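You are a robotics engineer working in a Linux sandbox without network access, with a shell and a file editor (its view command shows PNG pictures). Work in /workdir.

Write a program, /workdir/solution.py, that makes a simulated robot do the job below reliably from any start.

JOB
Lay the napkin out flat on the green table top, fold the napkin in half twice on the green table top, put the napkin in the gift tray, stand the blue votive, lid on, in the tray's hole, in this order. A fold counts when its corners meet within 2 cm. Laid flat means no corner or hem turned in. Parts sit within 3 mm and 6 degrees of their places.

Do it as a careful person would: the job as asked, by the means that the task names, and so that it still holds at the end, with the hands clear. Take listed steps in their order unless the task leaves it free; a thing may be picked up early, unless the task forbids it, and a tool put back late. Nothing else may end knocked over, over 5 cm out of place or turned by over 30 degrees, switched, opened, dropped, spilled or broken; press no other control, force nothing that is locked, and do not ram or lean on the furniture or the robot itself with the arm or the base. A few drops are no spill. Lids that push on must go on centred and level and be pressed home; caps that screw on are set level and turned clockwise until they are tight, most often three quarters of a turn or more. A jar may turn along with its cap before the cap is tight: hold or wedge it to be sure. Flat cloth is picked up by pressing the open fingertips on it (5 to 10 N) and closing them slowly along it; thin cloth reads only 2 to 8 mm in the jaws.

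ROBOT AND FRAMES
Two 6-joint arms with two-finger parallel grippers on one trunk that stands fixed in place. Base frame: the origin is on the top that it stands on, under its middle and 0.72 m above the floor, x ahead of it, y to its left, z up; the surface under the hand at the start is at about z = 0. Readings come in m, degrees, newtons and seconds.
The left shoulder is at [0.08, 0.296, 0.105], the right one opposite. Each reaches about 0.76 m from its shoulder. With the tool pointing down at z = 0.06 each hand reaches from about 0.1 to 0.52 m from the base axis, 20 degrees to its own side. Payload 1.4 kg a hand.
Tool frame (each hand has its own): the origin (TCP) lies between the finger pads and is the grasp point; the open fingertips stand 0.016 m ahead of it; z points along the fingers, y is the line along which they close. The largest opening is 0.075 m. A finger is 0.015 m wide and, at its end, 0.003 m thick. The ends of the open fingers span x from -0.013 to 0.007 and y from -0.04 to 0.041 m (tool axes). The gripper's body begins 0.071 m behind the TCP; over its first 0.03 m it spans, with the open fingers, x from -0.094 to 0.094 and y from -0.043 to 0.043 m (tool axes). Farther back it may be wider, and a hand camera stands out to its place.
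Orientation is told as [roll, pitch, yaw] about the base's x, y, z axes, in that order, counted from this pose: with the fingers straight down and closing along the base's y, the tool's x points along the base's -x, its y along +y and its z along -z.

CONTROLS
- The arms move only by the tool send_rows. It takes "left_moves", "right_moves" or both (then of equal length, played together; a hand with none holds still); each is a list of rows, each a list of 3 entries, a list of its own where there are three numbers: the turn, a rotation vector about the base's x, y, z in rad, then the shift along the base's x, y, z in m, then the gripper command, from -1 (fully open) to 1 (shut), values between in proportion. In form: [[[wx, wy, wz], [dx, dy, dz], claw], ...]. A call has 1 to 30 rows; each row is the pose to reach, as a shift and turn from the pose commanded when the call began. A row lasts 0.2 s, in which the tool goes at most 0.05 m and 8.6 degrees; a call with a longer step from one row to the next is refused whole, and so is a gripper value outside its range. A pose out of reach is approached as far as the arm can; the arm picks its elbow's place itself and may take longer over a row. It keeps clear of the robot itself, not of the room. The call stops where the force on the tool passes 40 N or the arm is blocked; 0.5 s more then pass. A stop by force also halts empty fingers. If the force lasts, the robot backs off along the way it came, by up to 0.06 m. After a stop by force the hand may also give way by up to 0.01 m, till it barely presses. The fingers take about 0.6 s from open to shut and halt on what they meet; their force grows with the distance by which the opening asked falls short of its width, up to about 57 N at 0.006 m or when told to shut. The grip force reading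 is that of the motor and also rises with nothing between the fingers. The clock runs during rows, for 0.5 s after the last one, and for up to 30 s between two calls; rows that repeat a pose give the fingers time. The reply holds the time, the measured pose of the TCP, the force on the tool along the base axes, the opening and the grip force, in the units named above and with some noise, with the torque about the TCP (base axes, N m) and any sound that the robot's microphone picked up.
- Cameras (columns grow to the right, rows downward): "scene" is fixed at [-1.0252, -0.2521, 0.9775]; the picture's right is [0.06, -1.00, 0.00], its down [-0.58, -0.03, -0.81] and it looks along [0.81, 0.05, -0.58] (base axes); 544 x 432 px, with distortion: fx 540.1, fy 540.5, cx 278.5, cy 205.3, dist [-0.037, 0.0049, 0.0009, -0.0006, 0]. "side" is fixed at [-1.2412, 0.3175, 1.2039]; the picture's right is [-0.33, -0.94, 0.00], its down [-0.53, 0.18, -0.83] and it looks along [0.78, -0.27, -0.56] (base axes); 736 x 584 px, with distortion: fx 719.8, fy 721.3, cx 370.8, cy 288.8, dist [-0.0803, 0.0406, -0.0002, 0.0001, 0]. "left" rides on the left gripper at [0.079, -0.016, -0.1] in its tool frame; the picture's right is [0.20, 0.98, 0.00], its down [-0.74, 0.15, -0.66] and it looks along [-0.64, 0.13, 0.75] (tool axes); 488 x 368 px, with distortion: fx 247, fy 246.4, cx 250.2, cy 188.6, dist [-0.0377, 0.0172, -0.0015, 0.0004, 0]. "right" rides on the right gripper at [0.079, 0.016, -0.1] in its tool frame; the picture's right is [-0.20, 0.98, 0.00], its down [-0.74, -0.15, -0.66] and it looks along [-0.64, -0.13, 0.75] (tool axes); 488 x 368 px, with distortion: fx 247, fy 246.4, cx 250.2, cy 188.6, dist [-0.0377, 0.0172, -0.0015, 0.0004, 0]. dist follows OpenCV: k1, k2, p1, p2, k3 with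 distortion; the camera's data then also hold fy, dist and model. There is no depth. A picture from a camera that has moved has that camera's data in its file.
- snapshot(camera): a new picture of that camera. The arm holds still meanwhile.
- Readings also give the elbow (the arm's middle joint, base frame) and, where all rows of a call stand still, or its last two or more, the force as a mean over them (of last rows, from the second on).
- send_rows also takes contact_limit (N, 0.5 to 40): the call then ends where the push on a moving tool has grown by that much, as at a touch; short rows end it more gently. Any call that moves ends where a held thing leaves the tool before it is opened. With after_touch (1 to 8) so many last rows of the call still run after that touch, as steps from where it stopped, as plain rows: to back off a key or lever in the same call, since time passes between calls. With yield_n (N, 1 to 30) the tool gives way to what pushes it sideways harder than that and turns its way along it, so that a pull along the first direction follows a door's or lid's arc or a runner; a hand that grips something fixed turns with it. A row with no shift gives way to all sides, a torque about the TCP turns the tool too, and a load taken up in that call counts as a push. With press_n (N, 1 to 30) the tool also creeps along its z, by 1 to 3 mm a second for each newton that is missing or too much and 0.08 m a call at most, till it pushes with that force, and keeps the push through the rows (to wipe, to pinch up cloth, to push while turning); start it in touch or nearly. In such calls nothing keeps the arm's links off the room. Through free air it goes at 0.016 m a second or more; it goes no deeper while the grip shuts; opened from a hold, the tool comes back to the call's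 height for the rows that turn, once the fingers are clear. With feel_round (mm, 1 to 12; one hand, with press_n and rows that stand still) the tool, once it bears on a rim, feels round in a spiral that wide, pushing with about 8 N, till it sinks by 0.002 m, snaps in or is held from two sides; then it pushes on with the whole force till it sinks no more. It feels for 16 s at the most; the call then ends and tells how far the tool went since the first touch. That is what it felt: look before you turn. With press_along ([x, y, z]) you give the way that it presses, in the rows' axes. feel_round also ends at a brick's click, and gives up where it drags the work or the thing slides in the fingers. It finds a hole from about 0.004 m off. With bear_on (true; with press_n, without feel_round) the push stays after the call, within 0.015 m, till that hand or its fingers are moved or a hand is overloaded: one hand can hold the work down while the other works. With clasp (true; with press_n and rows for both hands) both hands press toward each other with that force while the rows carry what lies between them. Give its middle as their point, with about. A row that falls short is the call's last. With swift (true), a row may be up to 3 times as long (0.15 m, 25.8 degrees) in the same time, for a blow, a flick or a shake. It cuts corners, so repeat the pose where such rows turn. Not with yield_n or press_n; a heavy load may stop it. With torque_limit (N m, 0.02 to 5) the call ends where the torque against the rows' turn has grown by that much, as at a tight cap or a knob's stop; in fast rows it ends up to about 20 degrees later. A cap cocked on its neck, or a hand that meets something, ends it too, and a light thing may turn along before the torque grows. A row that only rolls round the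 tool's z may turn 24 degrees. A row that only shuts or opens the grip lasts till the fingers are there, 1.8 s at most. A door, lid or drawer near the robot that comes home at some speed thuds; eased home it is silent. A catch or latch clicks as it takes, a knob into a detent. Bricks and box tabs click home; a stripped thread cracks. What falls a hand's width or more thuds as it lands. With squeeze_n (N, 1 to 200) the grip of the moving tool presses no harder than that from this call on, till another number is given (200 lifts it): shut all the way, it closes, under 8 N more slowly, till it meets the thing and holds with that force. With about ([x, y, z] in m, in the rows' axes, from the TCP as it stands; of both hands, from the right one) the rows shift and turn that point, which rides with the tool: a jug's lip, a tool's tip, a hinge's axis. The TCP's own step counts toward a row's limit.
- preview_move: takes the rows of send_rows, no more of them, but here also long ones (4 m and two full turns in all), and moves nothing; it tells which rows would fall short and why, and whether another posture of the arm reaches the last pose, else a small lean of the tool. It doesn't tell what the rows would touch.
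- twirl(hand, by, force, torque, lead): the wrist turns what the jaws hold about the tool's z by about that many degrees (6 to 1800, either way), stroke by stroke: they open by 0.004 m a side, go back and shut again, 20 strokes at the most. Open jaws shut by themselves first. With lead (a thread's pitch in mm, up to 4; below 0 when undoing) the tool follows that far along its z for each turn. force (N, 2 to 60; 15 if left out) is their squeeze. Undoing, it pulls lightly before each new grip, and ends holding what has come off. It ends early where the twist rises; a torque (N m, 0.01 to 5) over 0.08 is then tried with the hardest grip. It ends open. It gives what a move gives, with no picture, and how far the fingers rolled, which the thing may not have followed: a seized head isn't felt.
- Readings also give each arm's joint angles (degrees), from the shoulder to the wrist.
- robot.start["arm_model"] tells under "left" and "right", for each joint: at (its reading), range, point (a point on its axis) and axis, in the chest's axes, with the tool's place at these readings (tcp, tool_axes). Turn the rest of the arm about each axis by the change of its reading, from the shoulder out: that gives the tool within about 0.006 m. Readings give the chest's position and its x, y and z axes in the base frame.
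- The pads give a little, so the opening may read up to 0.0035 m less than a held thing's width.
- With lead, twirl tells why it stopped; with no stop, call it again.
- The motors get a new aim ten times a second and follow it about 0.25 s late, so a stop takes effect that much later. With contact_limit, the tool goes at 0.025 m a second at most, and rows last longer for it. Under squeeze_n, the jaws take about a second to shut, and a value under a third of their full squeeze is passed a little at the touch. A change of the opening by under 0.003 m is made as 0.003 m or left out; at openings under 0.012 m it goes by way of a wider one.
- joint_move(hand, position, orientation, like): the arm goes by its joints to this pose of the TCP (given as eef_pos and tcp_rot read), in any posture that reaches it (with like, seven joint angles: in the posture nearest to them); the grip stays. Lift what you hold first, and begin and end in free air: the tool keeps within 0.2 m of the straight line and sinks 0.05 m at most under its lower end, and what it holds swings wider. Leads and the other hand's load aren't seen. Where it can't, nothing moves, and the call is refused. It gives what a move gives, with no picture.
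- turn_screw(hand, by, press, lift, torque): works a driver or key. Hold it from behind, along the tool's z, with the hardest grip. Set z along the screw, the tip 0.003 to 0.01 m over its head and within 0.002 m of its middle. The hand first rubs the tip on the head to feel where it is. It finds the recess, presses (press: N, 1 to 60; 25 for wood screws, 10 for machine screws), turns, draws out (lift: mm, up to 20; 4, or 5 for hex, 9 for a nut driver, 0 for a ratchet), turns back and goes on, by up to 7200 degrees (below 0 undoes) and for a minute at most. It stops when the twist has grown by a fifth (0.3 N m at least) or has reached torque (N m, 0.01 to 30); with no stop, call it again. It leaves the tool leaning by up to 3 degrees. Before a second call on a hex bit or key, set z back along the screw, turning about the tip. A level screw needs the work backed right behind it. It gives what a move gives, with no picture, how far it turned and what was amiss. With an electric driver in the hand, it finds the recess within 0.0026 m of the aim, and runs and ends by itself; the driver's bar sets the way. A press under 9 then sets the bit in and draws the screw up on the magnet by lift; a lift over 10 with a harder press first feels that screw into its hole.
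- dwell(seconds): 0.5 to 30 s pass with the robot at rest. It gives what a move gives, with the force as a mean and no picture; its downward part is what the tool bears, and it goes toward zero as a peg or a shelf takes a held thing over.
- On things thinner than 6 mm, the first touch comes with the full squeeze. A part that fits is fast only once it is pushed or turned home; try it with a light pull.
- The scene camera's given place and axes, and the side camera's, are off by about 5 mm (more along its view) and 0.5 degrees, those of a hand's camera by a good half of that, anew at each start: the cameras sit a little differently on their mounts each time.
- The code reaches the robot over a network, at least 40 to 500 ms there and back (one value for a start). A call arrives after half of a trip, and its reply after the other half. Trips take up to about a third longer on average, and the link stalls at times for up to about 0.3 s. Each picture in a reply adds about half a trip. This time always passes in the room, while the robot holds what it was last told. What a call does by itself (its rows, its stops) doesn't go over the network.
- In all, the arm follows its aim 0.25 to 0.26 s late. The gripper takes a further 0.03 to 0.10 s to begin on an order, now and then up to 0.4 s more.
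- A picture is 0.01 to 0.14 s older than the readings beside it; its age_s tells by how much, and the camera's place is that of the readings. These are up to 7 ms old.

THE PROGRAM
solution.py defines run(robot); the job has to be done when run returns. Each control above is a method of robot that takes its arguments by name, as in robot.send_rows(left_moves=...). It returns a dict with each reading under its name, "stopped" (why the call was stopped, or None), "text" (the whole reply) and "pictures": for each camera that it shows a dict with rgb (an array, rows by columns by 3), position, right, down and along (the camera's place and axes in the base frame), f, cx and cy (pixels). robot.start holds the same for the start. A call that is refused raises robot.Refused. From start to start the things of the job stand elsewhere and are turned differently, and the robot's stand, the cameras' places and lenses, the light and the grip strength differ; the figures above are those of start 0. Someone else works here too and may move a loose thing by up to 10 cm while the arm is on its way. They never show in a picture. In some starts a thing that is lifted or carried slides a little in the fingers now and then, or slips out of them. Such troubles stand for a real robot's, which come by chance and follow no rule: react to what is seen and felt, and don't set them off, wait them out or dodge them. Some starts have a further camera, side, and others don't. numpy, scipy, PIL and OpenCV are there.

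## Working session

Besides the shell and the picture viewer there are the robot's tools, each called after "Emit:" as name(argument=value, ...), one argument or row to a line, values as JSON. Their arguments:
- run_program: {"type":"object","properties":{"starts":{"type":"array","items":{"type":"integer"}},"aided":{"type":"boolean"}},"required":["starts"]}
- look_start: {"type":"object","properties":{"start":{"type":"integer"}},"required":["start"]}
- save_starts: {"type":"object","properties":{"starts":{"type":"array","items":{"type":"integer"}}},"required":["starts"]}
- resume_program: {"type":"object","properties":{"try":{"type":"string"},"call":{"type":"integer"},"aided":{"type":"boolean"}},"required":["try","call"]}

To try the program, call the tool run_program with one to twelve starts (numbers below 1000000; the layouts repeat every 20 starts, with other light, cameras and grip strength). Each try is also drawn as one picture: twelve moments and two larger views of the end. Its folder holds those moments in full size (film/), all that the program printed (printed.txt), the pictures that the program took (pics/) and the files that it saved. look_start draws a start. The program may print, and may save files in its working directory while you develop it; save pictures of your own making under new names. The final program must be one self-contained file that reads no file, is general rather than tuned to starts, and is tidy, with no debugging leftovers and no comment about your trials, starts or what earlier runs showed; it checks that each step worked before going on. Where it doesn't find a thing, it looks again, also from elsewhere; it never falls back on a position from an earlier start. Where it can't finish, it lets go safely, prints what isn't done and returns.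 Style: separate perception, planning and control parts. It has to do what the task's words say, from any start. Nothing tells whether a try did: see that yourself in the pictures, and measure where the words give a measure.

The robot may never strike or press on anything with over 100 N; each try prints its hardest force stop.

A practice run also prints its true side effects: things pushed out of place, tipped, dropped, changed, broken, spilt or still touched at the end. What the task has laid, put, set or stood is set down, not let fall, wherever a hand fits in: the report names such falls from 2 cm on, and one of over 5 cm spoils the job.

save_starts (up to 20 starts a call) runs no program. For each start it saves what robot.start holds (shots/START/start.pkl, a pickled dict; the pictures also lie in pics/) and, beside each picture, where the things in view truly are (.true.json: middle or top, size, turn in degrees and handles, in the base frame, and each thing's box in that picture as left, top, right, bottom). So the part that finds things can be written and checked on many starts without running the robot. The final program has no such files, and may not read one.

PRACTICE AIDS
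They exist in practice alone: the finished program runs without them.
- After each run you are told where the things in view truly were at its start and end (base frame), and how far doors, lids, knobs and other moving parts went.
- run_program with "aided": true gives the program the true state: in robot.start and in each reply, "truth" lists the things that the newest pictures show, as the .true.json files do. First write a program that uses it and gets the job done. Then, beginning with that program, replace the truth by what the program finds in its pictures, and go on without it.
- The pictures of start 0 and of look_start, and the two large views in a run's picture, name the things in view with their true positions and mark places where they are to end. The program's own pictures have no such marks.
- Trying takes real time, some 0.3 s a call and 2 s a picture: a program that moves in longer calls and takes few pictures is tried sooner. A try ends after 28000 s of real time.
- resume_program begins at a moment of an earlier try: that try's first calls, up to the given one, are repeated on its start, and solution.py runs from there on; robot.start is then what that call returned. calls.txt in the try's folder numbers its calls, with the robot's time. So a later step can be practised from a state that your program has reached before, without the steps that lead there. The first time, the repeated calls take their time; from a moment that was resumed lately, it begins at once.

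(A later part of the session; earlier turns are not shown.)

```bash
cd /workdir; cat src/a_head.py src/b_kin.py src/c_motion.py
```

```text
import itertools

import cv2
import numpy as np
from scipy import ndimage
from scipy.optimize import least_squares
from scipy.spatial.distance import cdist
from scipy.spatial.transform import Rotation

HANDS = ("left", "right")
OTHER = {"left": "right", "right": "left"}
SIGN = {"left": 1, "right": -1}
JOINTS = [0, 1, 3, 4, 5, 6]        # the readings list one more joint, which is fixed
TOOL_DOWN = np.diag([-1.0, 1.0, -1.0])
UP = np.array([0.0, 0.0, 1.0])
TIP = np.array([-0.002, 0.0, 0.016])   # middle of the fingertips, tool frame
FINGER_WIDTH = 0.015
FULL_OPENING = 0.075


class Unfinished(Exception):
    """A step of the job could not be done."""


def turn(vector):
    return Rotation.from_rotvec(vector).as_matrix()


def turn_vector(matrix):
    return Rotation.from_matrix(matrix).as_rotvec()


def unit(v):
    v = np.asarray(v, float)
    return v / (np.linalg.norm(v) + 1e-12)


def heading(angle):
    return np.array([np.cos(angle), np.sin(angle)])


def bearing(v):
    return float(np.arctan2(v[1], v[0]))


def wrap(angle, period=2 * np.pi):
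    return (angle + period / 2) % period - period / 2


def at_height(xy, z):
    return np.array([xy[0], xy[1], z], float)


def tool_axes(yaw, lean=(0.0, 0.0)):
    """Fingers down, turned by yaw, then leant so that they point toward `lean` (its length in rad)."""
    return turn([lean[1], -lean[0], 0.0]) @ turn(UP * yaw) @ TOOL_DOWN


def yaw_of(axes):
    """The yaw of the tool once its lean is taken out."""
    tilt = unit(np.cross(-UP, axes[:, 2])) * np.arccos(np.clip(-axes[2, 2], -1, 1))
    return bearing(-(turn(-tilt) @ axes)[:, 0])


def claw_for(opening):
    return float(np.clip(1.0 - 2.0 * opening / FULL_OPENING, -1.0, 1.0))


def tip_over(xy, z, axes):
    """Where the middle of the fingertips is when their lowest part is above `xy` at height z."""
    return at_height(xy, z) + axes[:, 0] * np.clip(axes[2, 0] / 0.2, -1, 1) * FINGER_WIDTH / 2
class Chain:
    """Kinematics of one arm, and the balls that stand for its links. Joint angles may be stacks."""

    # centre (tool frame) and radius: fingers, their rails, the gripper's body and the camera
    HAND_BALLS = np.array([
        [0.002, 0.024, -0.022, 0.022], [0.002, -0.024, -0.022, 0.022],
        [-0.020, 0.050, -0.055, 0.025], [-0.020, -0.050, -0.055, 0.025],
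        [-0.075, 0.045, -0.068, 0.020], [-0.075, -0.045, -0.068, 0.020],
        [-0.044, 0.000, -0.095, 0.048], [0.083, 0.0, -0.106, 0.028], [0.035, 0.0, -0.112, 0.018]])

    def __init__(self, model, chest):
        self.rest = np.radians(np.array(model["at"])[JOINTS])
        limits = np.radians(np.array(model["range"])[JOINTS])
        self.low, self.high = limits[:, 0], limits[:, 1]
        self.points = np.array(model["point"])[JOINTS] + chest
        axes = np.array(model["axis"])[JOINTS]
        self.axes = axes / np.linalg.norm(axes, axis=1, keepdims=True)
        self.skew = np.array([np.cross(np.eye(3), a) for a in self.axes])
        self.skew2 = self.skew @ self.skew
        self.tcp = np.array(model["tcp"]) + chest
        u, _, vt = np.linalg.svd(np.array(model["tool_axes"]).T)
        self.tool = u @ vt
        self.foot = self.points[0][:2]
        self.sense = np.sign(self.axes[0, 2])        # the two arms count their turns in opposite ways
        shoulder, elbow, wrist, motor, roll = self.points[1:]
        outward = unit(self.axes[4] * (self.axes[4] @ (motor - roll)))
        balls = [(shoulder + (elbow - shoulder) * s, 0.04, 1) for s in (0.2, 0.45, 0.7)]
        balls += [(elbow, 0.055, 1)] + [(elbow + (wrist - elbow) * s, 0.045, 2) for s in (0.35, 0.7)]
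        balls += [(wrist, 0.042, 2), (motor + 0.02 * outward, 0.046, 3), (roll, 0.04, 4)]
        balls += [(self.tcp + self.tool @ b[:3], b[3], 5) for b in self.HAND_BALLS]
        self.ball_centre, self.ball_radius, self.ball_link = (np.array(column) for column in zip(*balls))
        self.ball_finger = np.isin(np.arange(len(balls)), len(balls) - len(self.HAND_BALLS) + np.arange(2))

    def frames(self, q):
        """The turn and shift of each link from where it is at the model's readings."""
        change = (q - self.rest)[..., None, None]
        spins = np.eye(3) + np.sin(change) * self.skew + (1 - np.cos(change)) * self.skew2
        slides = self.points[:, :, None] - spins @ self.points[:, :, None]
        turns, shifts = spins.copy(), slides.copy()
        for i in range(1, 6):
            shifts[..., i, :, :] = shifts[..., i - 1, :, :] + turns[..., i - 1, :, :] @ slides[..., i, :, :]
            turns[..., i, :, :] = turns[..., i - 1, :, :] @ spins[..., i, :, :]
        return turns, shifts[..., 0]

    def pose(self, q):
        turns, shifts = self.frames(q)
        return turns[..., 5, :, :] @ self.tcp + shifts[..., 5, :], turns[..., 5, :, :] @ self.tool

    def state(self, q, base=0.0):
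        """TCP, tool axes, a point and the direction of each joint's axis, and the balls' centres."""
        turns, shifts = self.frames(q)
        shifts = shifts + base
        points = (turns @ self.points[:, :, None])[..., 0] + shifts
        axes = (turns @ self.axes[:, :, None])[..., 0]
        balls = (turns[..., self.ball_link, :, :] @ self.ball_centre[:, :, None])[..., 0] + shifts[..., self.ball_link, :]
        hand = turns[..., 5, :, :]
        return hand @ self.tcp + shifts[..., 5, :], hand @ self.tool, points, axes, balls


class Room:
    """What the links must keep off: the table, the wall with its sill, the mast and the arms' feet."""

    SILL_DEPTH, WALL_GAP = 0.058, 0.012
    MAST_FOOT_RADIUS = 0.05

    def __init__(self, table_back, feet):
        self.table_back = table_back
        posts = [([0.0, 0.0, 0.03], [-0.17, 0.0, 0.56], 0.03), (np.zeros(3), UP * 0.04, self.MAST_FOOT_RADIUS)]
        posts += [(at_height(f, 0.0), at_height(f, 0.11), 0.06) for f in feet]
        self.roots, self.tops, self.radii = (np.array(column, float) for column in zip(*posts))
        self.margins = np.r_[0.003, 0.008, [0.022] * len(posts)]

    def gaps(self, centres):
        """Room left between each centre and each obstacle, and the direction that leads away from it."""
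        span, offset = self.tops - self.roots, centres[..., None, :] - self.roots
        offset = offset - span * np.clip(np.sum(offset * span, -1) / np.sum(span * span, -1), 0, 1)[..., None]
        length = np.linalg.norm(offset, axis=-1)
        rise = np.clip((centres[..., 2] - 0.075) / 0.07, 0, 1)        # under the sill there is room up to the wall
        depth = self.WALL_GAP + (self.SILL_DEPTH - self.WALL_GAP) * rise * rise * (3 - 2 * rise)
        slope = (self.SILL_DEPTH - self.WALL_GAP) * 6 * rise * (1 - rise) / 0.07
        planes = np.stack([centres[..., 2], self.table_back - depth - centres[..., 0]], -1)
        normals = np.stack([np.broadcast_to(UP, centres.shape), [-1.0, 0.0, 0.0] - slope[..., None] * UP], -2)
        return (np.concatenate([planes, length - self.radii], -1) - self.margins,
                np.concatenate([normals, offset / length[..., None]], -2))


class Arm:
    """One arm in true joint angles: the motors' readings plus the calibrated offsets."""

    LIMIT_MARGIN = np.radians(2.0)
    OWN_MARGIN, NEIGHBOUR_MARGIN = 0.022, 0.008

    def __init__(self, model, chest):
        self.chain = Chain(model, chest)
        self.offset, self.base = np.zeros(6), np.zeros(3)
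        self.room = None

    def limits(self):
        """The joints' ranges, less the postures that are stretched out or folded back."""
        low = np.maximum(self.chain.low + self.LIMIT_MARGIN, np.radians([-180, -42, 32, -180, 15, -180]))
        high = np.minimum(self.chain.high - self.LIMIT_MARGIN, np.radians([180, 180, 165, 180, 165, 180]))
        return low + self.offset, high + self.offset

    def read_pose(self, q):
        return self.chain.pose(q - self.offset)

    def tip(self, q):
        position, axes = self.chain.pose(q)
        return position + self.base + axes @ TIP, axes

    def balls(self, q):
        return self.chain.state(q, self.base)[4]

    def facing(self, xy):
        """The yaw at which the hand faces away from its own foot."""
        return bearing(np.asarray(xy[:2]) - self.chain.foot)

    def easy_axes(self, point, yaw):
        """Tool axes at that yaw, leant away from the foot as far as the wrist needs at that place."""
        outward, outreach = heading(self.facing(point)), np.linalg.norm(point[:2] - self.chain.foot)
        lean = outward * np.clip(2.6 * (point[2] - 0.14) + 2.4 * max(outreach - 0.36, 0.0), 0.0, 1.3)
        lean[0] = max(lean[0], min(5.0 * (point[0] - self.room.table_back + 0.21), 1.0))
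        return tool_axes(yaw, lean)

    def guess(self, point):
        return np.r_[self.chain.sense * self.facing(point), np.radians([15.0, 95.0, 70.0, 90.0, 0.0])]

    def _gaps(self, balls, neighbour):
        """For the balls from the forearm on: room left to each obstacle, and the way out."""
        chain = self.chain
        moving, upper = chain.ball_link >= 2, chain.ball_link == 1
        centres, radii = balls[..., moving, :], chain.ball_radius[moving, None]
        gaps, away = self.room.gaps(centres)
        gaps[..., chain.ball_finger[moving], 0] = 1.0        # the fingers may touch the table
        own_reach = np.where(chain.ball_link[moving, None] == 5, chain.ball_radius[upper] + self.OWN_MARGIN, -1.0)
        obstacles = [(balls[..., None, upper, :], own_reach)]
        if neighbour is not None:
            obstacles.append((neighbour[..., None, :, :], chain.ball_radius + self.NEIGHBOUR_MARGIN))
        for others, reach in obstacles:
            apart = centres[..., None, :] - others
            length = np.linalg.norm(apart, axis=-1)
            gaps = np.concatenate([gaps, length - reach], -1)
            away = np.concatenate([away, apart / length[..., None]], -2)
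        return gaps - radii, away

    def clearance(self, q, neighbour):
        """The least room that each posture leaves; `neighbour` holds the other arm's balls."""
        _, _, points, _, balls = self.chain.state(q, self.base)
        facing = self.chain.sense * q[..., 0]
        outreach = (points[..., 5, :2] - self.chain.foot) * np.stack([np.cos(facing), np.sin(facing)], -1)
        return np.minimum(self._gaps(balls, neighbour)[0].min((-1, -2)), outreach.sum(-1) - 0.06)

    def room_beside(self, q, neighbour):
        """The room between this arm's links and the other arm's balls."""
        apart = np.linalg.norm(self.balls(q)[..., None, :] - neighbour[..., None, :, :], axis=-1)
        return (apart - self.chain.ball_radius[:, None] - self.chain.ball_radius).min((-1, -2))

    def reach(self, point, axes):
        """Joint angles for a stack of tool axes with the fingertips at `point` (one, or a stack), and which of them do it."""
        low, high = self.limits()
        q = np.tile(self.guess(np.reshape(point, (-1, 3)).mean(0)), (len(axes), 1))
        q[:, 5] = wrap(q[0, 0] - self.chain.sense * np.arctan2(-axes[:, 0, 1], axes[:, 1, 1]))
        for _ in range(14):
            q = np.clip(q, low, high)
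            position, tool, points, spins, _ = self.chain.state(q, self.base)
            tip = position + tool @ TIP
            error = np.c_[point - tip, 0.2 * turn_vector(axes @ np.swapaxes(tool, 1, 2))]
            slopes = np.concatenate([np.cross(spins, tip[:, None] - points), 0.2 * spins], -1)
            step = np.linalg.solve(slopes @ np.swapaxes(slopes, 1, 2) + 1e-5 * np.eye(6), slopes @ error[..., None])[..., 0]
            q = q + step * np.minimum(1.0, 0.5 / (np.abs(step).max(1, keepdims=True) + 1e-12))
        return np.clip(q, low, high), np.linalg.norm(error, axis=1) < 0.001

    def follow(self, point, wanted, q, neighbour, stiff=1.0):
        """Joint angles near q that put the fingertips at `point`, with the tool as near to `wanted` as
        limits and obstacles allow. Returns them with the miss in metres."""
        chain, (low, high) = self.chain, self.limits()
        moving, weight = np.nonzero(chain.ball_link >= 2)[0], 0.006 * stiff

        def linearise(q):
            position, axes, points, spins, balls = chain.state(q, self.base)
            tip = position + axes @ TIP
            gaps, away = self._gaps(balls, neighbour)
            near = np.nonzero(gaps < 0.03)
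            ball = moving[near[0]]
            pushes = np.sum(np.cross(spins, balls[ball, None] - points) * away[near][:, None], -1)
            pushes *= np.arange(6) <= chain.ball_link[ball, None]
            error = np.r_[point - tip, weight * turn_vector(wanted @ axes.T)]
            slopes = np.vstack([np.cross(spins, tip - points).T, weight * spins.T])
            gaps = np.r_[0.5 * gaps[near], 3 * (q - low), 3 * (high - q)]
            pushes = np.vstack([0.5 * pushes, 3 * np.eye(6), -3 * np.eye(6)])
            return error @ error + np.sum(np.minimum(gaps, 0) ** 2), error, slopes, gaps, pushes

        damping, state = 2e-6, linearise(q)
        for _ in range(40):
            cost, error, slopes, gaps, pushes = state
            active = gaps < 0
            for _ in range(6):
                J = np.vstack([slopes, pushes[active]])
                step = np.linalg.solve(J.T @ J + damping * np.eye(6), J.T @ np.r_[error, -gaps[active]])
                before, active = active, gaps + pushes @ step < 0
                if np.array_equal(before, active):
                    break
            size = np.abs(step).max()
            step *= min(1.0, 0.15 / (size + 1e-12))
            trial = linearise(q + step)
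            if trial[0] < cost:
                q, state, damping = q + step, trial, max(damping / 3, 2e-6)
            else:
                damping *= 8
            if size < 5e-4:
                break
        return q, float(np.linalg.norm(state[1][:3]) - 2 * min(state[3].min(), 0.0))

    def route(self, start, goal, neighbour, floor):
        """Postures through which straight moves of the joints lead to `goal`, clear of everything and
        with the fingers above `floor`; None if none are found."""
        def room(q):
            tip, axes = self.tip(q)
            return np.minimum(self.clearance(q, neighbour), tip[..., 2] - 0.04 * np.abs(axes[..., 2, 1]) - floor)

        def clear(a, b, samples):
            share = np.linspace(0, 1, samples + 2)[1:-1, None, None]
            allowed = np.minimum(room(a), 0) * (1 - share[..., 0]) + np.minimum(room(b), 0) * share[..., 0] - 0.003
            return np.all(room(a + (b - a) * share) > allowed, axis=0)

        def length(a, b):
            return np.linalg.norm((b - a) * [1.3, 1.0, 1.0, 0.8, 0.8, 0.6], axis=-1)

        if clear(start[None], goal[None], 30)[0]:
            return [goal]
        random = np.random.default_rng(0)
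        for spread in (0.25, 0.45, 0.8):
            vias = start + (goal - start) * random.uniform(0, 1, (400, 1)) + random.normal(0, spread, (400, 6))
            vias = np.clip(vias, *self.limits())
            vias = vias[room(vias) > 0.005]
            vias = vias[np.argsort(length(start, vias) + length(vias, goal))][:150]
            if not len(vias):
                continue
            first, last = vias[clear(start[None], vias, 12)], vias[clear(vias, goal[None], 12)]
            pairs = sorted(((a, b) for a in first[:15] for b in last[:15]),
                           key=lambda p: length(start, p[0]) + length(*p) + length(p[1], goal))
            for a, b in pairs[:60]:
                if clear(np.array([start, a, b]), np.array([a, b, goal]), 30).all():
                    return [a, b, goal]
        return None
class Move:
    """A goal for one hand: fingertip place, tool axes and opening; what is left out stays."""

    def __init__(self, point=None, axes=None, opening=None):
        self.point = None if point is None else np.asarray(point, float)
        self.axes, self.opening = axes, opening


class Motion:
    """Turns goals into rows, sends them and keeps track of what is commanded."""

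    ROW_SHIFT, ROW_TURN, CALL_ROWS = 0.046, np.radians(8.2), 30

    def __init__(self, robot, model):
        self.robot = robot
        self.reply = robot.start
        chest = np.array(robot.start["chest position"])
        self.arms = {h: Arm(model[h], chest) for h in HANDS}
        self.commanded = {h: self.read_joints(h) for h in HANDS}
        self.opening = {h: FULL_OPENING for h in HANDS}

    def reading(self, hand, name):
        return np.array(self.reply[f"{hand}_{name}"], float)

    def read_joints(self, hand):
        """The joint readings, refined by the TCP's reading, which has the finer steps."""
        chain = self.arms[hand].chain
        q = np.radians(self.reading(hand, "joint angles")[JOINTS])
        position, _, points, spins, _ = chain.state(q)
        J = np.cross(spins, position - points).T
        return q + J.T @ np.linalg.solve(J @ J.T + 0.005 * np.eye(3), self.reading(hand, "eef_pos") - position)

    def joints(self, hand):
        return self.read_joints(hand) + self.arms[hand].offset

    def aimed_joints(self, hand):
        return self.commanded[hand] + self.arms[hand].offset

    def tip(self, hand):
        return self.arms[hand].tip(self.joints(hand))

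    def aim(self, hand):
        return self.arms[hand].tip(self.aimed_joints(hand))

    def balls(self, hand):
        return self.arms[hand].balls(self.aimed_joints(hand))

    def plan(self, goals, speed=0.18, least_rows=1, start=None):
        """Rows (true joint angles, opening) for each hand along straight legs through its goals,
        and the worst miss on the way."""
        goals = {h: g if isinstance(g, list) else [g] for h, g in goals.items()}
        latest = {h: self.aimed_joints(h) for h in HANDS} | (start or {})
        paths = {h: [(latest[h], self.opening[h])] for h in goals}
        wanted = {h: self.arms[h].tip(latest[h]) for h in goals}
        worst = 0.0
        for leg in range(max(len(g) for g in goals.values())):
            legs, count = {}, least_rows
            for hand, moves in goals.items():
                move = moves[leg] if leg < len(moves) else Move()
                point, axes = wanted[hand]
                end = (point if move.point is None else move.point, axes if move.axes is None else move.axes)
                axes_at, angle = self._swing(self.arms[hand], point, axes, *end)
                opening = paths[hand][-1][1]
                legs[hand] = (point, end[0], axes_at, opening, opening if move.opening is None else move.opening)
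                count = max(count, np.linalg.norm(end[0] - point) / (0.2 * speed), 1.05 * angle / self.ROW_TURN)
                wanted[hand] = end
            count = int(np.ceil(count - 1e-6))
            for share in np.arange(1, count + 1) / count:
                row = {}
                for hand, (a, b, axes_at, open_a, open_b) in legs.items():
                    neighbour = self.arms[OTHER[hand]].balls(latest[OTHER[hand]])
                    latest[hand], miss = self.arms[hand].follow(a + (b - a) * share, axes_at(share), latest[hand], neighbour)
                    row[hand] = (latest[hand], open_a + (open_b - open_a) * share)
                    worst = max(worst, miss)
                self._append(paths, row)
        return {h: p[1:] for h, p in paths.items()}, worst

    @staticmethod
    def _swing(arm, start, start_axes, end, end_axes):
        """The tool's axes along a leg, turning the way that the wrist's roll allows, and the angle."""
        def split(point, axes):
            tilt = unit(np.cross(-UP, axes[:, 2])) * np.arccos(np.clip(-axes[2, 2], -1, 1))
            facing = arm.facing(point)
            return tilt, facing + wrap(yaw_of(axes) - facing)
        (tilt_a, yaw_a), (tilt_b, yaw_b) = split(start, start_axes), split(end, end_axes)

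        def axes_at(share):
            return turn(tilt_a + (tilt_b - tilt_a) * share) @ tool_axes(yaw_a + (yaw_b - yaw_a) * share)
        return axes_at, float(np.hypot(np.linalg.norm(tilt_b - tilt_a), yaw_b - yaw_a))

    def _append(self, paths, row):
        """Adds a row, in as many parts as the limits on one step ask for."""
        for parts in range(1, 200):
            shares = np.linspace(0, 1, parts + 1)
            steps = {h: np.array([paths[h][-1][0] + (q - paths[h][-1][0]) * s for s in shares]) for h, (q, _) in row.items()}
            poses = [self.arms[h].read_pose(steps[h]) for h in row]
            if all(np.linalg.norm(np.diff(p, axis=0), axis=1).max() <= self.ROW_SHIFT
                   and np.linalg.norm(turn_vector(r[1:] @ np.swapaxes(r[:-1], 1, 2)), axis=1).max() <= self.ROW_TURN
                   for p, r in poses):
                break
        for hand, (_, opening) in row.items():
            before = paths[hand][-1][1]
            paths[hand] += list(zip(steps[hand][1:], before + (opening - before) * shares[1:]))

    def play(self, paths, rest=0, **options):
        """Sends the rows; returns why they were stopped, or None."""
        paths = {h: p + [p[-1]] * rest for h, p in paths.items()}
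        for first in range(0, len(next(iter(paths.values()))), self.CALL_ROWS):
            rows, part = {}, {h: p[first:first + self.CALL_ROWS] for h, p in paths.items()}
            for hand, path in part.items():
                arm = self.arms[hand]
                p0, r0 = arm.chain.pose(self.commanded[hand])
                poses = [(*arm.read_pose(q), opening) for q, opening in path]
                rows[f"{hand}_moves"] = [[turn_vector(r @ r0.T).tolist(), (p - p0).tolist(), claw_for(opening)]
                                         for p, r, opening in poses]
            self.reply = self.robot.send_rows(**rows, **options)
            stopped = self.reply["stopped"]
            for hand, path in part.items():
                self.commanded[hand] = path[-1][0] - self.arms[hand].offset
                self.opening[hand] = path[-1][1]
                if "press_n" not in options and not stopped and self._astray(hand):
                    stopped = "fell short"
            if stopped or "press_n" in options:
                self.commanded.update({h: self.read_joints(h) for h in part})
            if stopped:
                return stopped
        return None

    def _astray(self, hand):
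        (point, axes), (aim, aim_axes) = self.tip(hand), self.aim(hand)
        return np.linalg.norm(point - aim) > 0.018 or np.linalg.norm(turn_vector(axes @ aim_axes.T)) > 0.1

    def go(self, goals, speed=0.18, least_rows=1, **options):
        """Moves the fingertips along straight legs."""
        paths, miss = self.plan(goals, speed, least_rows)
        return "out of reach" if miss > 0.015 else self.play(paths, **options)

    def travel(self, postures, opening=None, floor=0.085):
        """Moves hands through free air to postures, rising first if they are low; both at once where that is safe."""
        low = {h: Move(at_height(self.aim(h)[0], floor + 0.01)) for h in postures if self.aim(h)[0][2] < floor}
        rises = self.plan(low, speed=0.22)[0] if low else {}
        latest = {h: rises[h][-1][0] if h in rises else self.aimed_joints(h) for h in HANDS}
        for order in (list(postures), list(postures)[::-1]):
            paths = self._in_turn(order, dict(latest), postures, opening, floor)
            if paths:
                break
        else:
            return "no way"
        if len(paths) == 2:
            (first, lead), (second, follow) = paths.items()
            for delay in range(0, len(lead) + 2, 2):
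                paths = self._padded({first: lead, second: follow[:1] * delay + follow})
                q, others = (np.array([row[0] for row in paths[h]]) for h in (first, second))
                if self.arms[first].room_beside(q, self.arms[second].balls(others))[1:-1].min(initial=1.0) > 0.012:
                    break
        count = len(next(iter(rises.values()), []))
        return self.play({h: rises.get(h, path[:1] * count) + path[1:] for h, path in paths.items()}, rest=1)

    def _in_turn(self, order, latest, postures, opening, floor):
        """The rows by which the hands reach their postures one after the other; None if there is no way."""
        paths = {h: [(latest[h], self.opening[h])] for h in order}
        for hand in order:
            neighbour = self.arms[OTHER[hand]].balls(latest[OTHER[hand]])
            route = self.arms[hand].route(latest[hand], postures[hand], neighbour, floor)
            if route is None:
                return None
            for via in route:
                self._append(paths, {hand: (via, self.opening[hand] if opening is None else opening)})
            latest[hand] = postures[hand]
        return paths

    @staticmethod
    def _padded(paths):
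        count = max(len(path) for path in paths.values())
        return {h: path + path[-1:] * (count - len(path)) for h, path in paths.items()}
```

```bash
cd /workdir; cat src/d_camera.py src/e_viewplan.py src/f_colour.py src/g_calib.py src/h_eyes.py
```

```text
class View:
    """A picture with its camera's place, axes (rows: right, down, along) and lens."""

    def __init__(self, picture):
        self.rgb = picture["rgb"]
        self.place = np.array(picture["position"], float)
        u, _, vt = np.linalg.svd(np.array([picture["right"], picture["down"], picture["along"]], float))
        self.axes = u @ vt
        self.lens = np.array([[picture["f"], 0, picture["cx"]],
                              [0, picture.get("fy", picture["f"]), picture["cy"]], [0, 0, 1.0]])
        self.dist = np.array(picture.get("dist", np.zeros(5)), float)
        self.size = np.array(self.rgb.shape[1::-1])
        self.free = np.ones(self.rgb.shape[:2], bool)    # pixels that no part of the robot covers

    def pixels(self, local):
        """Pixels of points given in the camera's axes; far outside the picture for those out of view."""
        depth = np.maximum(local[..., 2], 1e-4)
        x, y = local[..., 0] / depth, local[..., 1] / depth
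        r2 = np.minimum(x * x + y * y, 2.5)
        k1, k2, p1, p2, k3 = self.dist
        grow = 1 + r2 * (k1 + r2 * (k2 + r2 * k3))
        xc, yc = np.clip(x, -2, 2), np.clip(y, -2, 2)
        u = x * grow + 2 * p1 * xc * yc + p2 * (r2 + 2 * xc * xc)
        v = y * grow + p1 * (r2 + 2 * yc * yc) + 2 * p2 * xc * yc
        return np.clip(np.stack([u, v], -1) * self.lens[[0, 1], [0, 1]] + self.lens[:2, 2], -4000, 4000)

    def project(self, points):
        return self.pixels((np.asarray(points, float) - self.place) @ self.axes.T)

    def rays(self, pixels):
        flat = cv2.undistortPoints(np.asarray(pixels, float).reshape(-1, 1, 2), self.lens, self.dist)[:, 0]
        return np.c_[flat, np.ones(len(flat))] @ self.axes

    def on_level(self, pixels, z=0.0):
        rays = self.rays(pixels)
        return self.place + rays * ((z - self.place[2]) / np.minimum(rays[:, 2], -1e-3))[:, None]

    def shows(self, pixels, border=2):
        inside = np.all((pixels >= border) & (pixels <= self.size - 1 - border), axis=-1)
        index = np.clip(np.rint(pixels).astype(int), 0, self.size - 1)
        return inside & self.free[index[..., 1], index[..., 0]]

    def cover_balls(self, centres, radii):
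        covered = np.zeros(self.free.shape, np.uint8)
        ring = np.array([heading(a) for a in np.linspace(0, 2 * np.pi, 12, endpoint=False)])
        for centre, radius in zip(centres, radii):
            local = self.axes @ (centre - self.place)
            if local[2] > 0.03:
                across = unit(np.cross(local, [0.0, 1.0, 0.0]))
                outline = local + 1.1 * radius * ring @ np.array([across, unit(np.cross(local, across))])
                cv2.fillConvexPoly(covered, cv2.convexHull(self.pixels(outline).astype(np.int32)), 1)
        self.free &= covered == 0


class HandCamera:
    """Where a hand's camera sits on the tool, and what the gripper hides from it."""

    def __init__(self, view, tool_position, tool_axes_read):
        self.model = view
        self.place = tool_axes_read.T @ (view.place - tool_position)
        self.axes = view.axes @ tool_axes_read
        self.error = np.zeros(6)       # shift and turn of the mount, from calibration

    def mount(self, error=None):
        error = self.error if error is None else error
        return self.place + error[:3], self.axes @ turn(error[3:]).T

    def tool_pixels(self, points, error=None):
        place, axes = self.mount(error)
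        return self.model.pixels((np.asarray(points, float) - place) @ axes.T)

    def free_pixels(self, opening, margin=7):
        covered = np.zeros(self.model.free.shape, np.uint8)
        parts = [np.array([[x, y, z] for x in (0.008, -0.09) for y in (-0.052, 0.052) for z in (-0.066, -0.09)])]
        for side in (-1, 1):
            finger = np.array([[0.005, 0.0, 0.018], [0.005, 0.002, 0.018], [-0.010, 0.0, 0.016],
                               [0.005, 0.028, -0.052], [0.005, 0.0, -0.066], [0.005, 0.028, -0.066],
                               [-0.05, 0.0, -0.06], [-0.05, 0.03, -0.06]])
            parts.append((finger + [0, opening / 2, 0]) * [1, side, 1])
        for part in parts:
            cv2.fillConvexPoly(covered, cv2.convexHull(self.tool_pixels(part).astype(np.int32)), 1)
        return cv2.dilate(covered, np.ones((2 * margin + 1, 2 * margin + 1), np.uint8)) == 0
def disc_points(centre, radius, z=0.0):
    ring = [np.asarray(centre[:2]) + r * heading(a) for r, n in ((radius, 12), (radius / 2, 6))
            for a in np.linspace(0, 2 * np.pi, n, endpoint=False)]
    return np.array([at_height(p, z) for p in ring + [centre]])


def best_lookout(arm, camera, targets, q_now, neighbour, lowest=0.10, sharp=900.0):
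    """Joint angles from which the hand's camera sees most of `targets`, large and from above.
    `neighbour` holds the other arm's balls, which may also block the sight;
    `sharp` is the resolution in pixels a metre beyond which nothing is gained."""
    chain, view = arm.chain, camera.model
    free = camera.free_pixels(FULL_OPENING, margin=9).astype(np.uint8)
    free[[0, -1]], free[:, [0, -1]] = 0, 0
    room = cv2.distanceTransform(free, cv2.DIST_L2, 3) - cv2.distanceTransform(1 - free, cv2.DIST_L2, 3)
    mount_place, mount_axes = camera.mount()

    def worth(q):
        position, axes = chain.pose(q)
        position = position + arm.base
        place = position + axes @ mount_place
        sight = targets - place[:, None]
        pixels = view.pixels(sight @ axes @ mount_axes.T)
        index = np.clip(np.rint(pixels).astype(int), 0, view.size - 1)
        inside = room[index[..., 1], index[..., 0]] - np.abs(pixels - index).sum(-1)
        distance = np.linalg.norm(sight, axis=2)
        steep = np.clip(-sight[..., 2] / distance, 0, 1)
        quality = np.minimum(view.lens[0, 0] * steep / distance / sharp, 1.0) ** 0.6 * steep
        reach = np.einsum("nbk,ntk->nbt", neighbour - place[:, None], sight / distance[..., None])
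        aside = np.sum((neighbour - place[:, None]) ** 2, -1)[..., None] - reach ** 2
        blocked = np.any((aside < chain.ball_radius[:, None] ** 2) & (reach > 0) & (reach < distance[:, None]), axis=1)
        value = np.mean(quality * ~blocked * np.clip(inside / 14, 0, 1) + 0.001 * np.minimum(inside, 0).clip(-200), 1)
        low = np.minimum((position + axes @ TIP)[:, 2] - 0.04 * np.abs(axes[:, 2, 1]), place[:, 2] - 0.03)
        tight = np.maximum.reduce([0.015 - arm.clearance(q, neighbour), lowest - low,
                                   0.1 * (axes[:, 2, 2] + 0.45), np.zeros(len(q))])
        return value - 20 * tight - 0.02 * np.abs(q - q_now).max(1)

    random = np.random.default_rng(0)
    low, high = arm.limits()
    low, high = low + 0.03, high - 0.03
    middle = arm.guess(targets.mean(0)) + np.radians([0, -10, -15, 0, 0, 0])
    pool = np.clip(middle + random.normal(size=(2500, 6)) * np.radians([30, 25, 25, 20, 25, 70]), low, high)
    for spread in (14, 9, 6, 4, 2.5, 1.5):
        best = pool[np.argsort(-worth(pool))[:16]]
        scatter = random.normal(size=(480, 6)) * np.radians(spread) * [0.7, 0.7, 0.7, 1, 1, 2]
        pool = np.vstack([best, np.clip(np.repeat(best, 30, 0) + scatter, low, high)])
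    return pool[np.argmax(worth(pool))]
class Colours:
    """A picture's colours, told by how they differ from the table's, which takes out the camera's cast."""

    def __init__(self, view, tint=None):
        smooth = cv2.GaussianBlur(view.rgb.astype(np.float32), (0, 0), 0.9)
        log = np.log(smooth + 6.0)
        chroma = np.dstack([log[..., 0] - log[..., 1], log[..., 2] - log[..., 1]])
        self.light, self.brightest = smooth[..., 1], smooth.max(2)
        sample = chroma[view.free & (self.light > 45) & (self.brightest < 245)][::7]
        self.tint = self._table_tint(sample, tint)
        self.red, self.blue = np.moveaxis(chroma - self.tint, 2, 0)
        self.off_table = np.hypot(self.red, 0.6 * self.blue)
        self.table = (cv2.GaussianBlur(self.off_table, (0, 0), 0.8) < 0.085) & (self.light > 25)

    @staticmethod
    def _table_tint(sample, expected):
        """The greenest of the frequent colours, near the expected one where that is given."""
        counts, a, b = np.histogram2d(*sample.T, bins=60, range=[[-0.7, 0.2]] * 2)
        cells = np.dstack(np.meshgrid(a[:-1], b[:-1], indexing="ij")) + 0.0075
        counts = ndimage.gaussian_filter(counts, 1.2)
        peaks = (counts == ndimage.maximum_filter(counts, 5)) & (counts > max(0.06 * counts.max(), 8))
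        if expected is not None:
            peaks &= np.linalg.norm(cells - expected, axis=2) < 0.11
            if not peaks.any():
                return expected
        tint = cells[peaks][np.argmin(cells[peaks] @ [1.0, 0.5])]
        for _ in range(3):
            tint = sample[np.linalg.norm(sample - tint, axis=1) < 0.05].mean(0)
        return tint.astype(np.float32)


def sample_at(image, pixels):
    return ndimage.map_coordinates(image, np.moveaxis(pixels, -1, 0)[::-1], order=1, mode="nearest")


def largest_part(mask):
    labels, count = ndimage.label(mask)
    return labels == 1 + np.argmax(np.bincount(labels.ravel(), minlength=2)[1:]) if count else mask


def half_way(profiles, steps):
    """Where each profile crosses the level half way between its two ends."""
    first, last = profiles[:, :3].mean(1, keepdims=True), profiles[:, -3:].mean(1, keepdims=True)
    share = np.clip(((profiles - first) / (last - first + 1e-9) - 0.5) * 2.5 + 0.5, 0, 1)
    return steps[-1] + (steps[1] - steps[0]) * (0.5 - share.sum(1))


def table_borders(view, colours):
    """Straight pieces of the table's outline, as pairs of rays in the camera's axes and a length
    in pixels. Seen from above, the table lies to the left of each."""
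    mask = cv2.morphologyEx(colours.table.astype(np.uint8), cv2.MORPH_OPEN, np.ones((5, 5), np.uint8))
    usable = ndimage.binary_erosion(view.free, iterations=5)
    steps, found = np.arange(-5, 5.1, 0.5), []
    for contour in cv2.findContours(mask, cv2.RETR_EXTERNAL, cv2.CHAIN_APPROX_NONE)[0]:
        if len(contour) < 120:
            continue
        pixels = contour[:, 0].astype(float)
        flat = (view.rays(pixels) @ view.axes.T)[:, :2] * view.lens[0, 0]
        vertices = cv2.approxPolyDP(flat.astype(np.float32), 3.0, True)[:, 0]
        index = np.sort([np.argmin(np.abs(flat - v).sum(1)) for v in vertices])
        for a, b in zip(index, np.r_[index[1:], index[0] + len(pixels)]):
            piece = pixels[np.arange(a + 4, b - 3) % len(pixels)]
            piece = piece[usable[piece[:, 1].astype(int), piece[:, 0].astype(int)]]
            if len(piece) < 35:
                continue
            along = unit(piece[-1] - piece[0])
            outward = np.array([-along[1], along[0]])
            profiles = sample_at(colours.off_table, piece[:, None] + steps[:, None] * outward)
            points = (view.rays(piece + half_way(profiles, steps)[:, None] * outward) @ view.axes.T)[:, :2]
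            line = cv2.fitLine(points.astype(np.float32) * view.lens[0, 0], cv2.DIST_L1, 0, 0.01, 0.01)[:, 0]
            direction, middle = line[:2] * np.sign(line[:2] @ along), line[2:] / view.lens[0, 0]
            aside = (points - middle) @ [-direction[1], direction[0]] * view.lens[0, 0]
            if np.median(np.abs(aside)) < 0.5:
                ends = middle + np.percentile((points - middle) @ direction, [12, 88])[:, None] * direction
                found.append((np.c_[ends, np.ones(2)], len(piece)))
    return found


def table_extent(view, colours):
    """Lowest and highest x and y of the table top, as far as the picture shows it."""
    xs, ys = np.arange(-0.4, 1.0, 0.005), np.arange(-1.5, 1.5, 0.005)
    pixels = view.project(np.dstack(np.meshgrid(xs, ys, [0.0], indexing="ij")))
    green = (sample_at(colours.table.astype(np.float32), pixels) > 0.5) & view.shows(pixels)
    extent = []
    for values, cover in ((xs, green.sum(1)), (ys, green.sum(0))):
        inside = cover > 0.2 * cover.max()
        inside &= largest_part(ndimage.binary_dilation(inside, iterations=30 if values is ys else 2))
        extent += [values[inside].min(), values[inside].max()]
    return np.array(extent)


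def fingertip_pixel(colours, expected, pointing):
    """The end of a finger that is seen against the table, near where it is expected."""
    along, across = np.meshgrid(np.arange(-22, 14, 0.5), np.arange(-16, 16.1, 0.5), indexing="ij")
    pixels = expected + along[..., None] * pointing + across[..., None] * [-pointing[1], pointing[0]]
    behind = sample_at(colours.table.astype(np.float32), pixels) > 0.5
    if behind[along > 8].mean() < 0.97 or behind[np.abs(across) > 14].mean() < 0.6:
        return None
    light = sample_at(colours.light, pixels)
    level = np.median(light[behind])
    finger_level = np.percentile(light[along < -14], 15)
    if finger_level > 0.75 * level:
        return None
    finger = largest_part(light < (level + finger_level) / 2)
    end = along[finger].max()
    return pixels[finger & (along > end - 2.5)].mean(0) if -12 < end < 10 else None
class Calibration:
    """Finds each arm's joint offsets, the shift of its base and its camera's mount from the table's
    edges and the fingertips in its pictures. The edges' places and each picture's play are found too."""

    ARM_SPREAD = np.r_[np.radians([0.4, 0.5, 0.5, 3.0, 3.0, 3.0]), [0.02] * 3, [0.003] * 3, np.radians([0.35] * 3)]
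    PLAY_SPREAD = np.radians([0.06, 0.06, 0.08, 0.2, 0.2, 0.2])
    HOME, HOME_SPREAD = np.array([0.3, 0.24, 0.115]), np.array([0.003, 0.003, 0.0015])   # where readings are truest
    SEEN_TIP = np.array([0.0055, 0.0015, 0.016])     # the finger's corner that its camera sees, jaws shut
    OUTWARD = np.array([[-1.0, 0, 0], [1.0, 0, 0], [0, -1.0, 0], [0, 1.0, 0]])
    KEPT = 14

    def __init__(self, arms, cameras, extent):
        self.arms, self.cameras = arms, cameras
        self.rough_extent, self.extent = extent.copy(), extent.copy()
        self.sightings = []
        self.tips = {h: {-1: [], 1: []} for h in HANDS}
        self.home = {h: a.reach(self.HOME * [1, np.sign(a.chain.foot[1]), 1], TOOL_DOWN[None])[0][0] for h, a in arms.items()}

    def unknowns(self, hand):
        return np.r_[self.arms[hand].offset, self.arms[hand].base, self.cameras[hand].error]

    def camera_pose(self, hand, q_read, x=None):
        """Place and axes of a hand's camera for the unknowns x; both arguments may be stacks."""
        camera, x = self.cameras[hand], self.unknowns(hand) if x is None else x
        position, axes = self.arms[hand].chain.pose(q_read + x[..., :6])
        place = position + x[..., 6:9] + (axes @ (camera.place + x[..., 9:12])[..., None])[..., 0]
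        return place, camera.axes @ np.swapaxes(axes @ turn(x[..., 12:15]), -1, -2)

    def joints_of(self, hand, q_read, view):
        """The joint readings at the moment of a picture, from the camera's place that comes with it."""
        def errors(q):
            place, axes = self.camera_pose(hand, q, np.zeros(15))
            return np.c_[(place - view.place) / 0.001, turn_vector(view.axes.T @ axes) / 0.0007, (q - q_read) / 0.003]
        error, slope = self._linearise(errors, q_read)
        return q_read - np.linalg.lstsq(slope, error, rcond=None)[0]

    def add_picture(self, hand, q_read, opening, view, colours):
        """Takes in a picture, and gives the view its camera's true place and axes."""
        for side in (-1, 1):
            corner = (self.SEEN_TIP + [0, opening / 2, 0]) * [1, side, 1]
            expected, root = self.cameras[hand].tool_pixels([corner, corner + [-0.003, 0.007 * side, -0.026]], np.zeros(6))
            pixel = fingertip_pixel(colours, expected, unit(expected - root)) if opening > 0.07 else None
            if pixel is not None:
                self.tips[hand][side].append(np.r_[corner, pixel])
        sighting = dict(hand=hand, q=q_read, borders=table_borders(view, colours), play=np.zeros(6))
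        if sighting["borders"]:
            own = [s for s in self.sightings if s["hand"] == hand]
            if len(own) >= self.KEPT:
                weakest = min(own, key=lambda s: s["weight"])
                self.sightings = [s for s in self.sightings if s is not weakest]
            self.sightings.append(sighting)
            self.fit()
        view.place, view.axes = self.camera_pose(hand, q_read + sighting["play"])

    def _match(self, sighting, gate):
        """The borders of a picture that lie along an edge of the table: rays, edge numbers, weights."""
        hand = sighting["hand"]
        place, axes = self.camera_pose(hand, sighting["q"] + sighting["play"])
        matched = []
        for rays, length in sighting["borders"]:
            sight = rays @ axes
            if np.any(sight[:, 2] > -0.25 * np.linalg.norm(sight, axis=1)):
                continue
            ends = place - sight * (place[2] / sight[:, 2:])
            outward = self.OUTWARD @ unit(np.cross(ends[1] - ends[0], UP))
            edge = int(np.argmax(outward))
            aside = abs(ends[:, edge // 2].mean() - self.extent[edge])
            if outward[edge] > 0.97 and aside < gate * (0.5 + 1.5 * np.linalg.norm(ends.mean(0) - place)):
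                matched += [(ray, edge, min(length / 100, 1.0) ** 0.5 / 0.6) for ray in rays]
        sighting["weight"] = sum(m[2] for m in matched)
        return [np.array(column) for column in zip(*matched)]

    def _edge_errors(self, hand, q, x, rays, edges):
        """Pixels by which the rays miss their edges; rows of x hold an arm's unknowns and the extent."""
        place, axes = self.camera_pose(hand, q, x)
        across = np.abs(self.OUTWARD[edges])
        to_edge = across * x[:, 15 + edges, None] - place[:, None]
        normal = np.cross(to_edge, np.cross(across, UP)) @ np.swapaxes(axes, 1, 2)
        return np.sum(normal * rays, -1) / np.linalg.norm(normal[..., :2], axis=-1) * self.cameras[hand].model.lens[0, 0]

    def _arm_errors(self, hand, x):
        """What is known of one arm alone, in standard deviations."""
        chain, home = self.arms[hand].chain, self.home[hand]
        errors = [x / self.ARM_SPREAD, (chain.pose(home + x[:, :6])[0] + x[:, 6:9] - chain.pose(home)[0]) / self.HOME_SPREAD]
        for seen in filter(None, self.tips[hand].values()):
            seen = np.median(seen, axis=0)
            errors.append(np.array([self.cameras[hand].tool_pixels(seen[:3], row[9:]) - seen[3:] for row in x]) / 0.8)
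        return np.hstack(errors)

    @staticmethod
    def _linearise(function, x):
        values = function(x + np.vstack([np.zeros(len(x)), 1e-5 * np.eye(len(x))]))
        return values[0], (values[1:] - values[0]).T / 1e-5

    def fit(self):
        size = 34 + 6 * len(self.sightings)
        own, edges = {h: np.arange(15) + 15 * i for i, h in enumerate(HANDS)}, np.arange(30, 34)
        for gate, softness in ((0.06, 12.0), (0.06, 6.0), (0.03, 3.0), (0.02, 1.5), (0.02, 1.5)):
            blocks = [(edges, (self.extent - self.rough_extent) / 0.02, np.eye(4) / 0.02)]
            for hand, columns in own.items():
                blocks.append((columns, *self._linearise(lambda x: self._arm_errors(hand, x), self.unknowns(hand))))
            for i, sighting in enumerate(self.sightings):
                hand, play = sighting["hand"], 34 + 6 * i + np.arange(6)
                spread = self.PLAY_SPREAD * np.hypot(1, np.linalg.norm(sighting["play"] / self.PLAY_SPREAD) / 2.5)
                blocks.append((play, sighting["play"] / spread, np.diag(1 / spread)))
                matched, q = self._match(sighting, gate), sighting["q"] + sighting["play"]
                if matched:
                    error, slope = self._linearise(lambda x: self._edge_errors(hand, q, x, *matched[:2]),
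                                                   np.r_[self.unknowns(hand), self.extent])
                    weight = matched[2] / np.hypot(1, error / softness)
                    blocks.append((np.r_[own[hand], edges, play], error * weight, np.c_[slope, slope[:, :6]] * weight[:, None]))
            normal, gradient = np.zeros((size, size)), np.zeros(size)
            for columns, error, slope in blocks:
                normal[np.ix_(columns, columns)] += slope.T @ slope
                gradient[columns] += slope.T @ error
            step = -np.linalg.solve(normal, gradient)
            for hand, columns in own.items():
                arm, camera = self.arms[hand], self.cameras[hand]
                arm.offset, arm.base, camera.error = np.split(self.unknowns(hand) + step[columns], [6, 9])
            self.extent += step[edges]
            for sighting, change in zip(self.sightings, step[34:].reshape(-1, 6)):
                sighting["play"] += change
class Eyes:
    """Takes pictures and hands them on with true camera poses, colours and the robot masked out."""

    def __init__(self, motion, start):
        self.motion = motion
        self.tints = {}
        self.scene = self._prepare("scene", start["pictures"]["scene"])
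        extent = table_extent(self.scene, self.scene.colours)
        self.room = Room(extent[1] - 0.02, [arm.chain.foot for arm in motion.arms.values()])
        self.cameras = {}
        for hand, arm in motion.arms.items():
            arm.room = self.room
            self.cameras[hand] = HandCamera(View(start["pictures"][hand]), *arm.chain.pose(motion.read_joints(hand)))
        self.calibration = Calibration(motion.arms, self.cameras, extent)
        for hand in HANDS:
            self._prepare(hand, start["pictures"][hand])

    def _prepare(self, camera, picture):
        view, motion = View(picture), self.motion
        if camera in HANDS:
            opening = float(motion.reading(camera, "opening"))
            view.free = self.cameras[camera].free_pixels(opening)
        view.colours = Colours(view, self.tints.get(camera, self.tints.get("scene")))
        self.tints[camera] = view.colours.tint
        if camera in HANDS:
            q = self.calibration.joints_of(camera, motion.read_joints(camera), view)
            self.calibration.add_picture(camera, q, opening, view, view.colours)
            if len(self.calibration.sightings) > 2:
                self.room.table_back = self.calibration.extent[1]
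        for hand, arm in motion.arms.items():
            seen = arm.chain.ball_link < (3 if hand == camera else 6)
            view.cover_balls(arm.balls(motion.joints(hand))[seen], arm.chain.ball_radius[seen])
        return view

    def picture(self, camera):
        return self._prepare(camera, self.motion.robot.snapshot(camera=camera)["pictures"][camera])

    def look(self, targets, **wishes):
        """Takes each hand to where it sees its targets well, and returns their views."""
        motion = self.motion
        postures = {h: motion.aimed_joints(h) for h in HANDS}
        for hand, points in targets.items():
            neighbour = motion.arms[OTHER[hand]].balls(postures[OTHER[hand]])
            postures[hand] = best_lookout(motion.arms[hand], self.cameras[hand], points, motion.joints(hand), neighbour, **wishes)
        motion.travel({h: postures[h] for h in targets}, FULL_OPENING)
        return [self.picture(h) for h in targets]

    def open_table(self, points, eye):
        """Which points lie on the table, and are not hidden from `eye` by the mast or the arms' feet."""
        x, y = points[..., 0], points[..., 1]
        x0, x1, y0, y1 = self.calibration.extent
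        free = (x > x0 + 0.005) & (x < x1 - 0.005) & (y > y0 + 0.005) & (y < y1 - 0.005)
        for arm in self.motion.arms.values():
            free &= (np.abs(x - arm.chain.foot[0]) > 0.039) | (np.abs(y - arm.chain.foot[1]) > 0.104)
        for z in (0.0, 0.02, 0.04):
            shadow = eye[:2] * z / (z - eye[2])
            free &= np.hypot(x - shadow[0], y - shadow[1]) > (Room.MAST_FOOT_RADIUS + 0.003) * eye[2] / (eye[2] - z)
        return free
```

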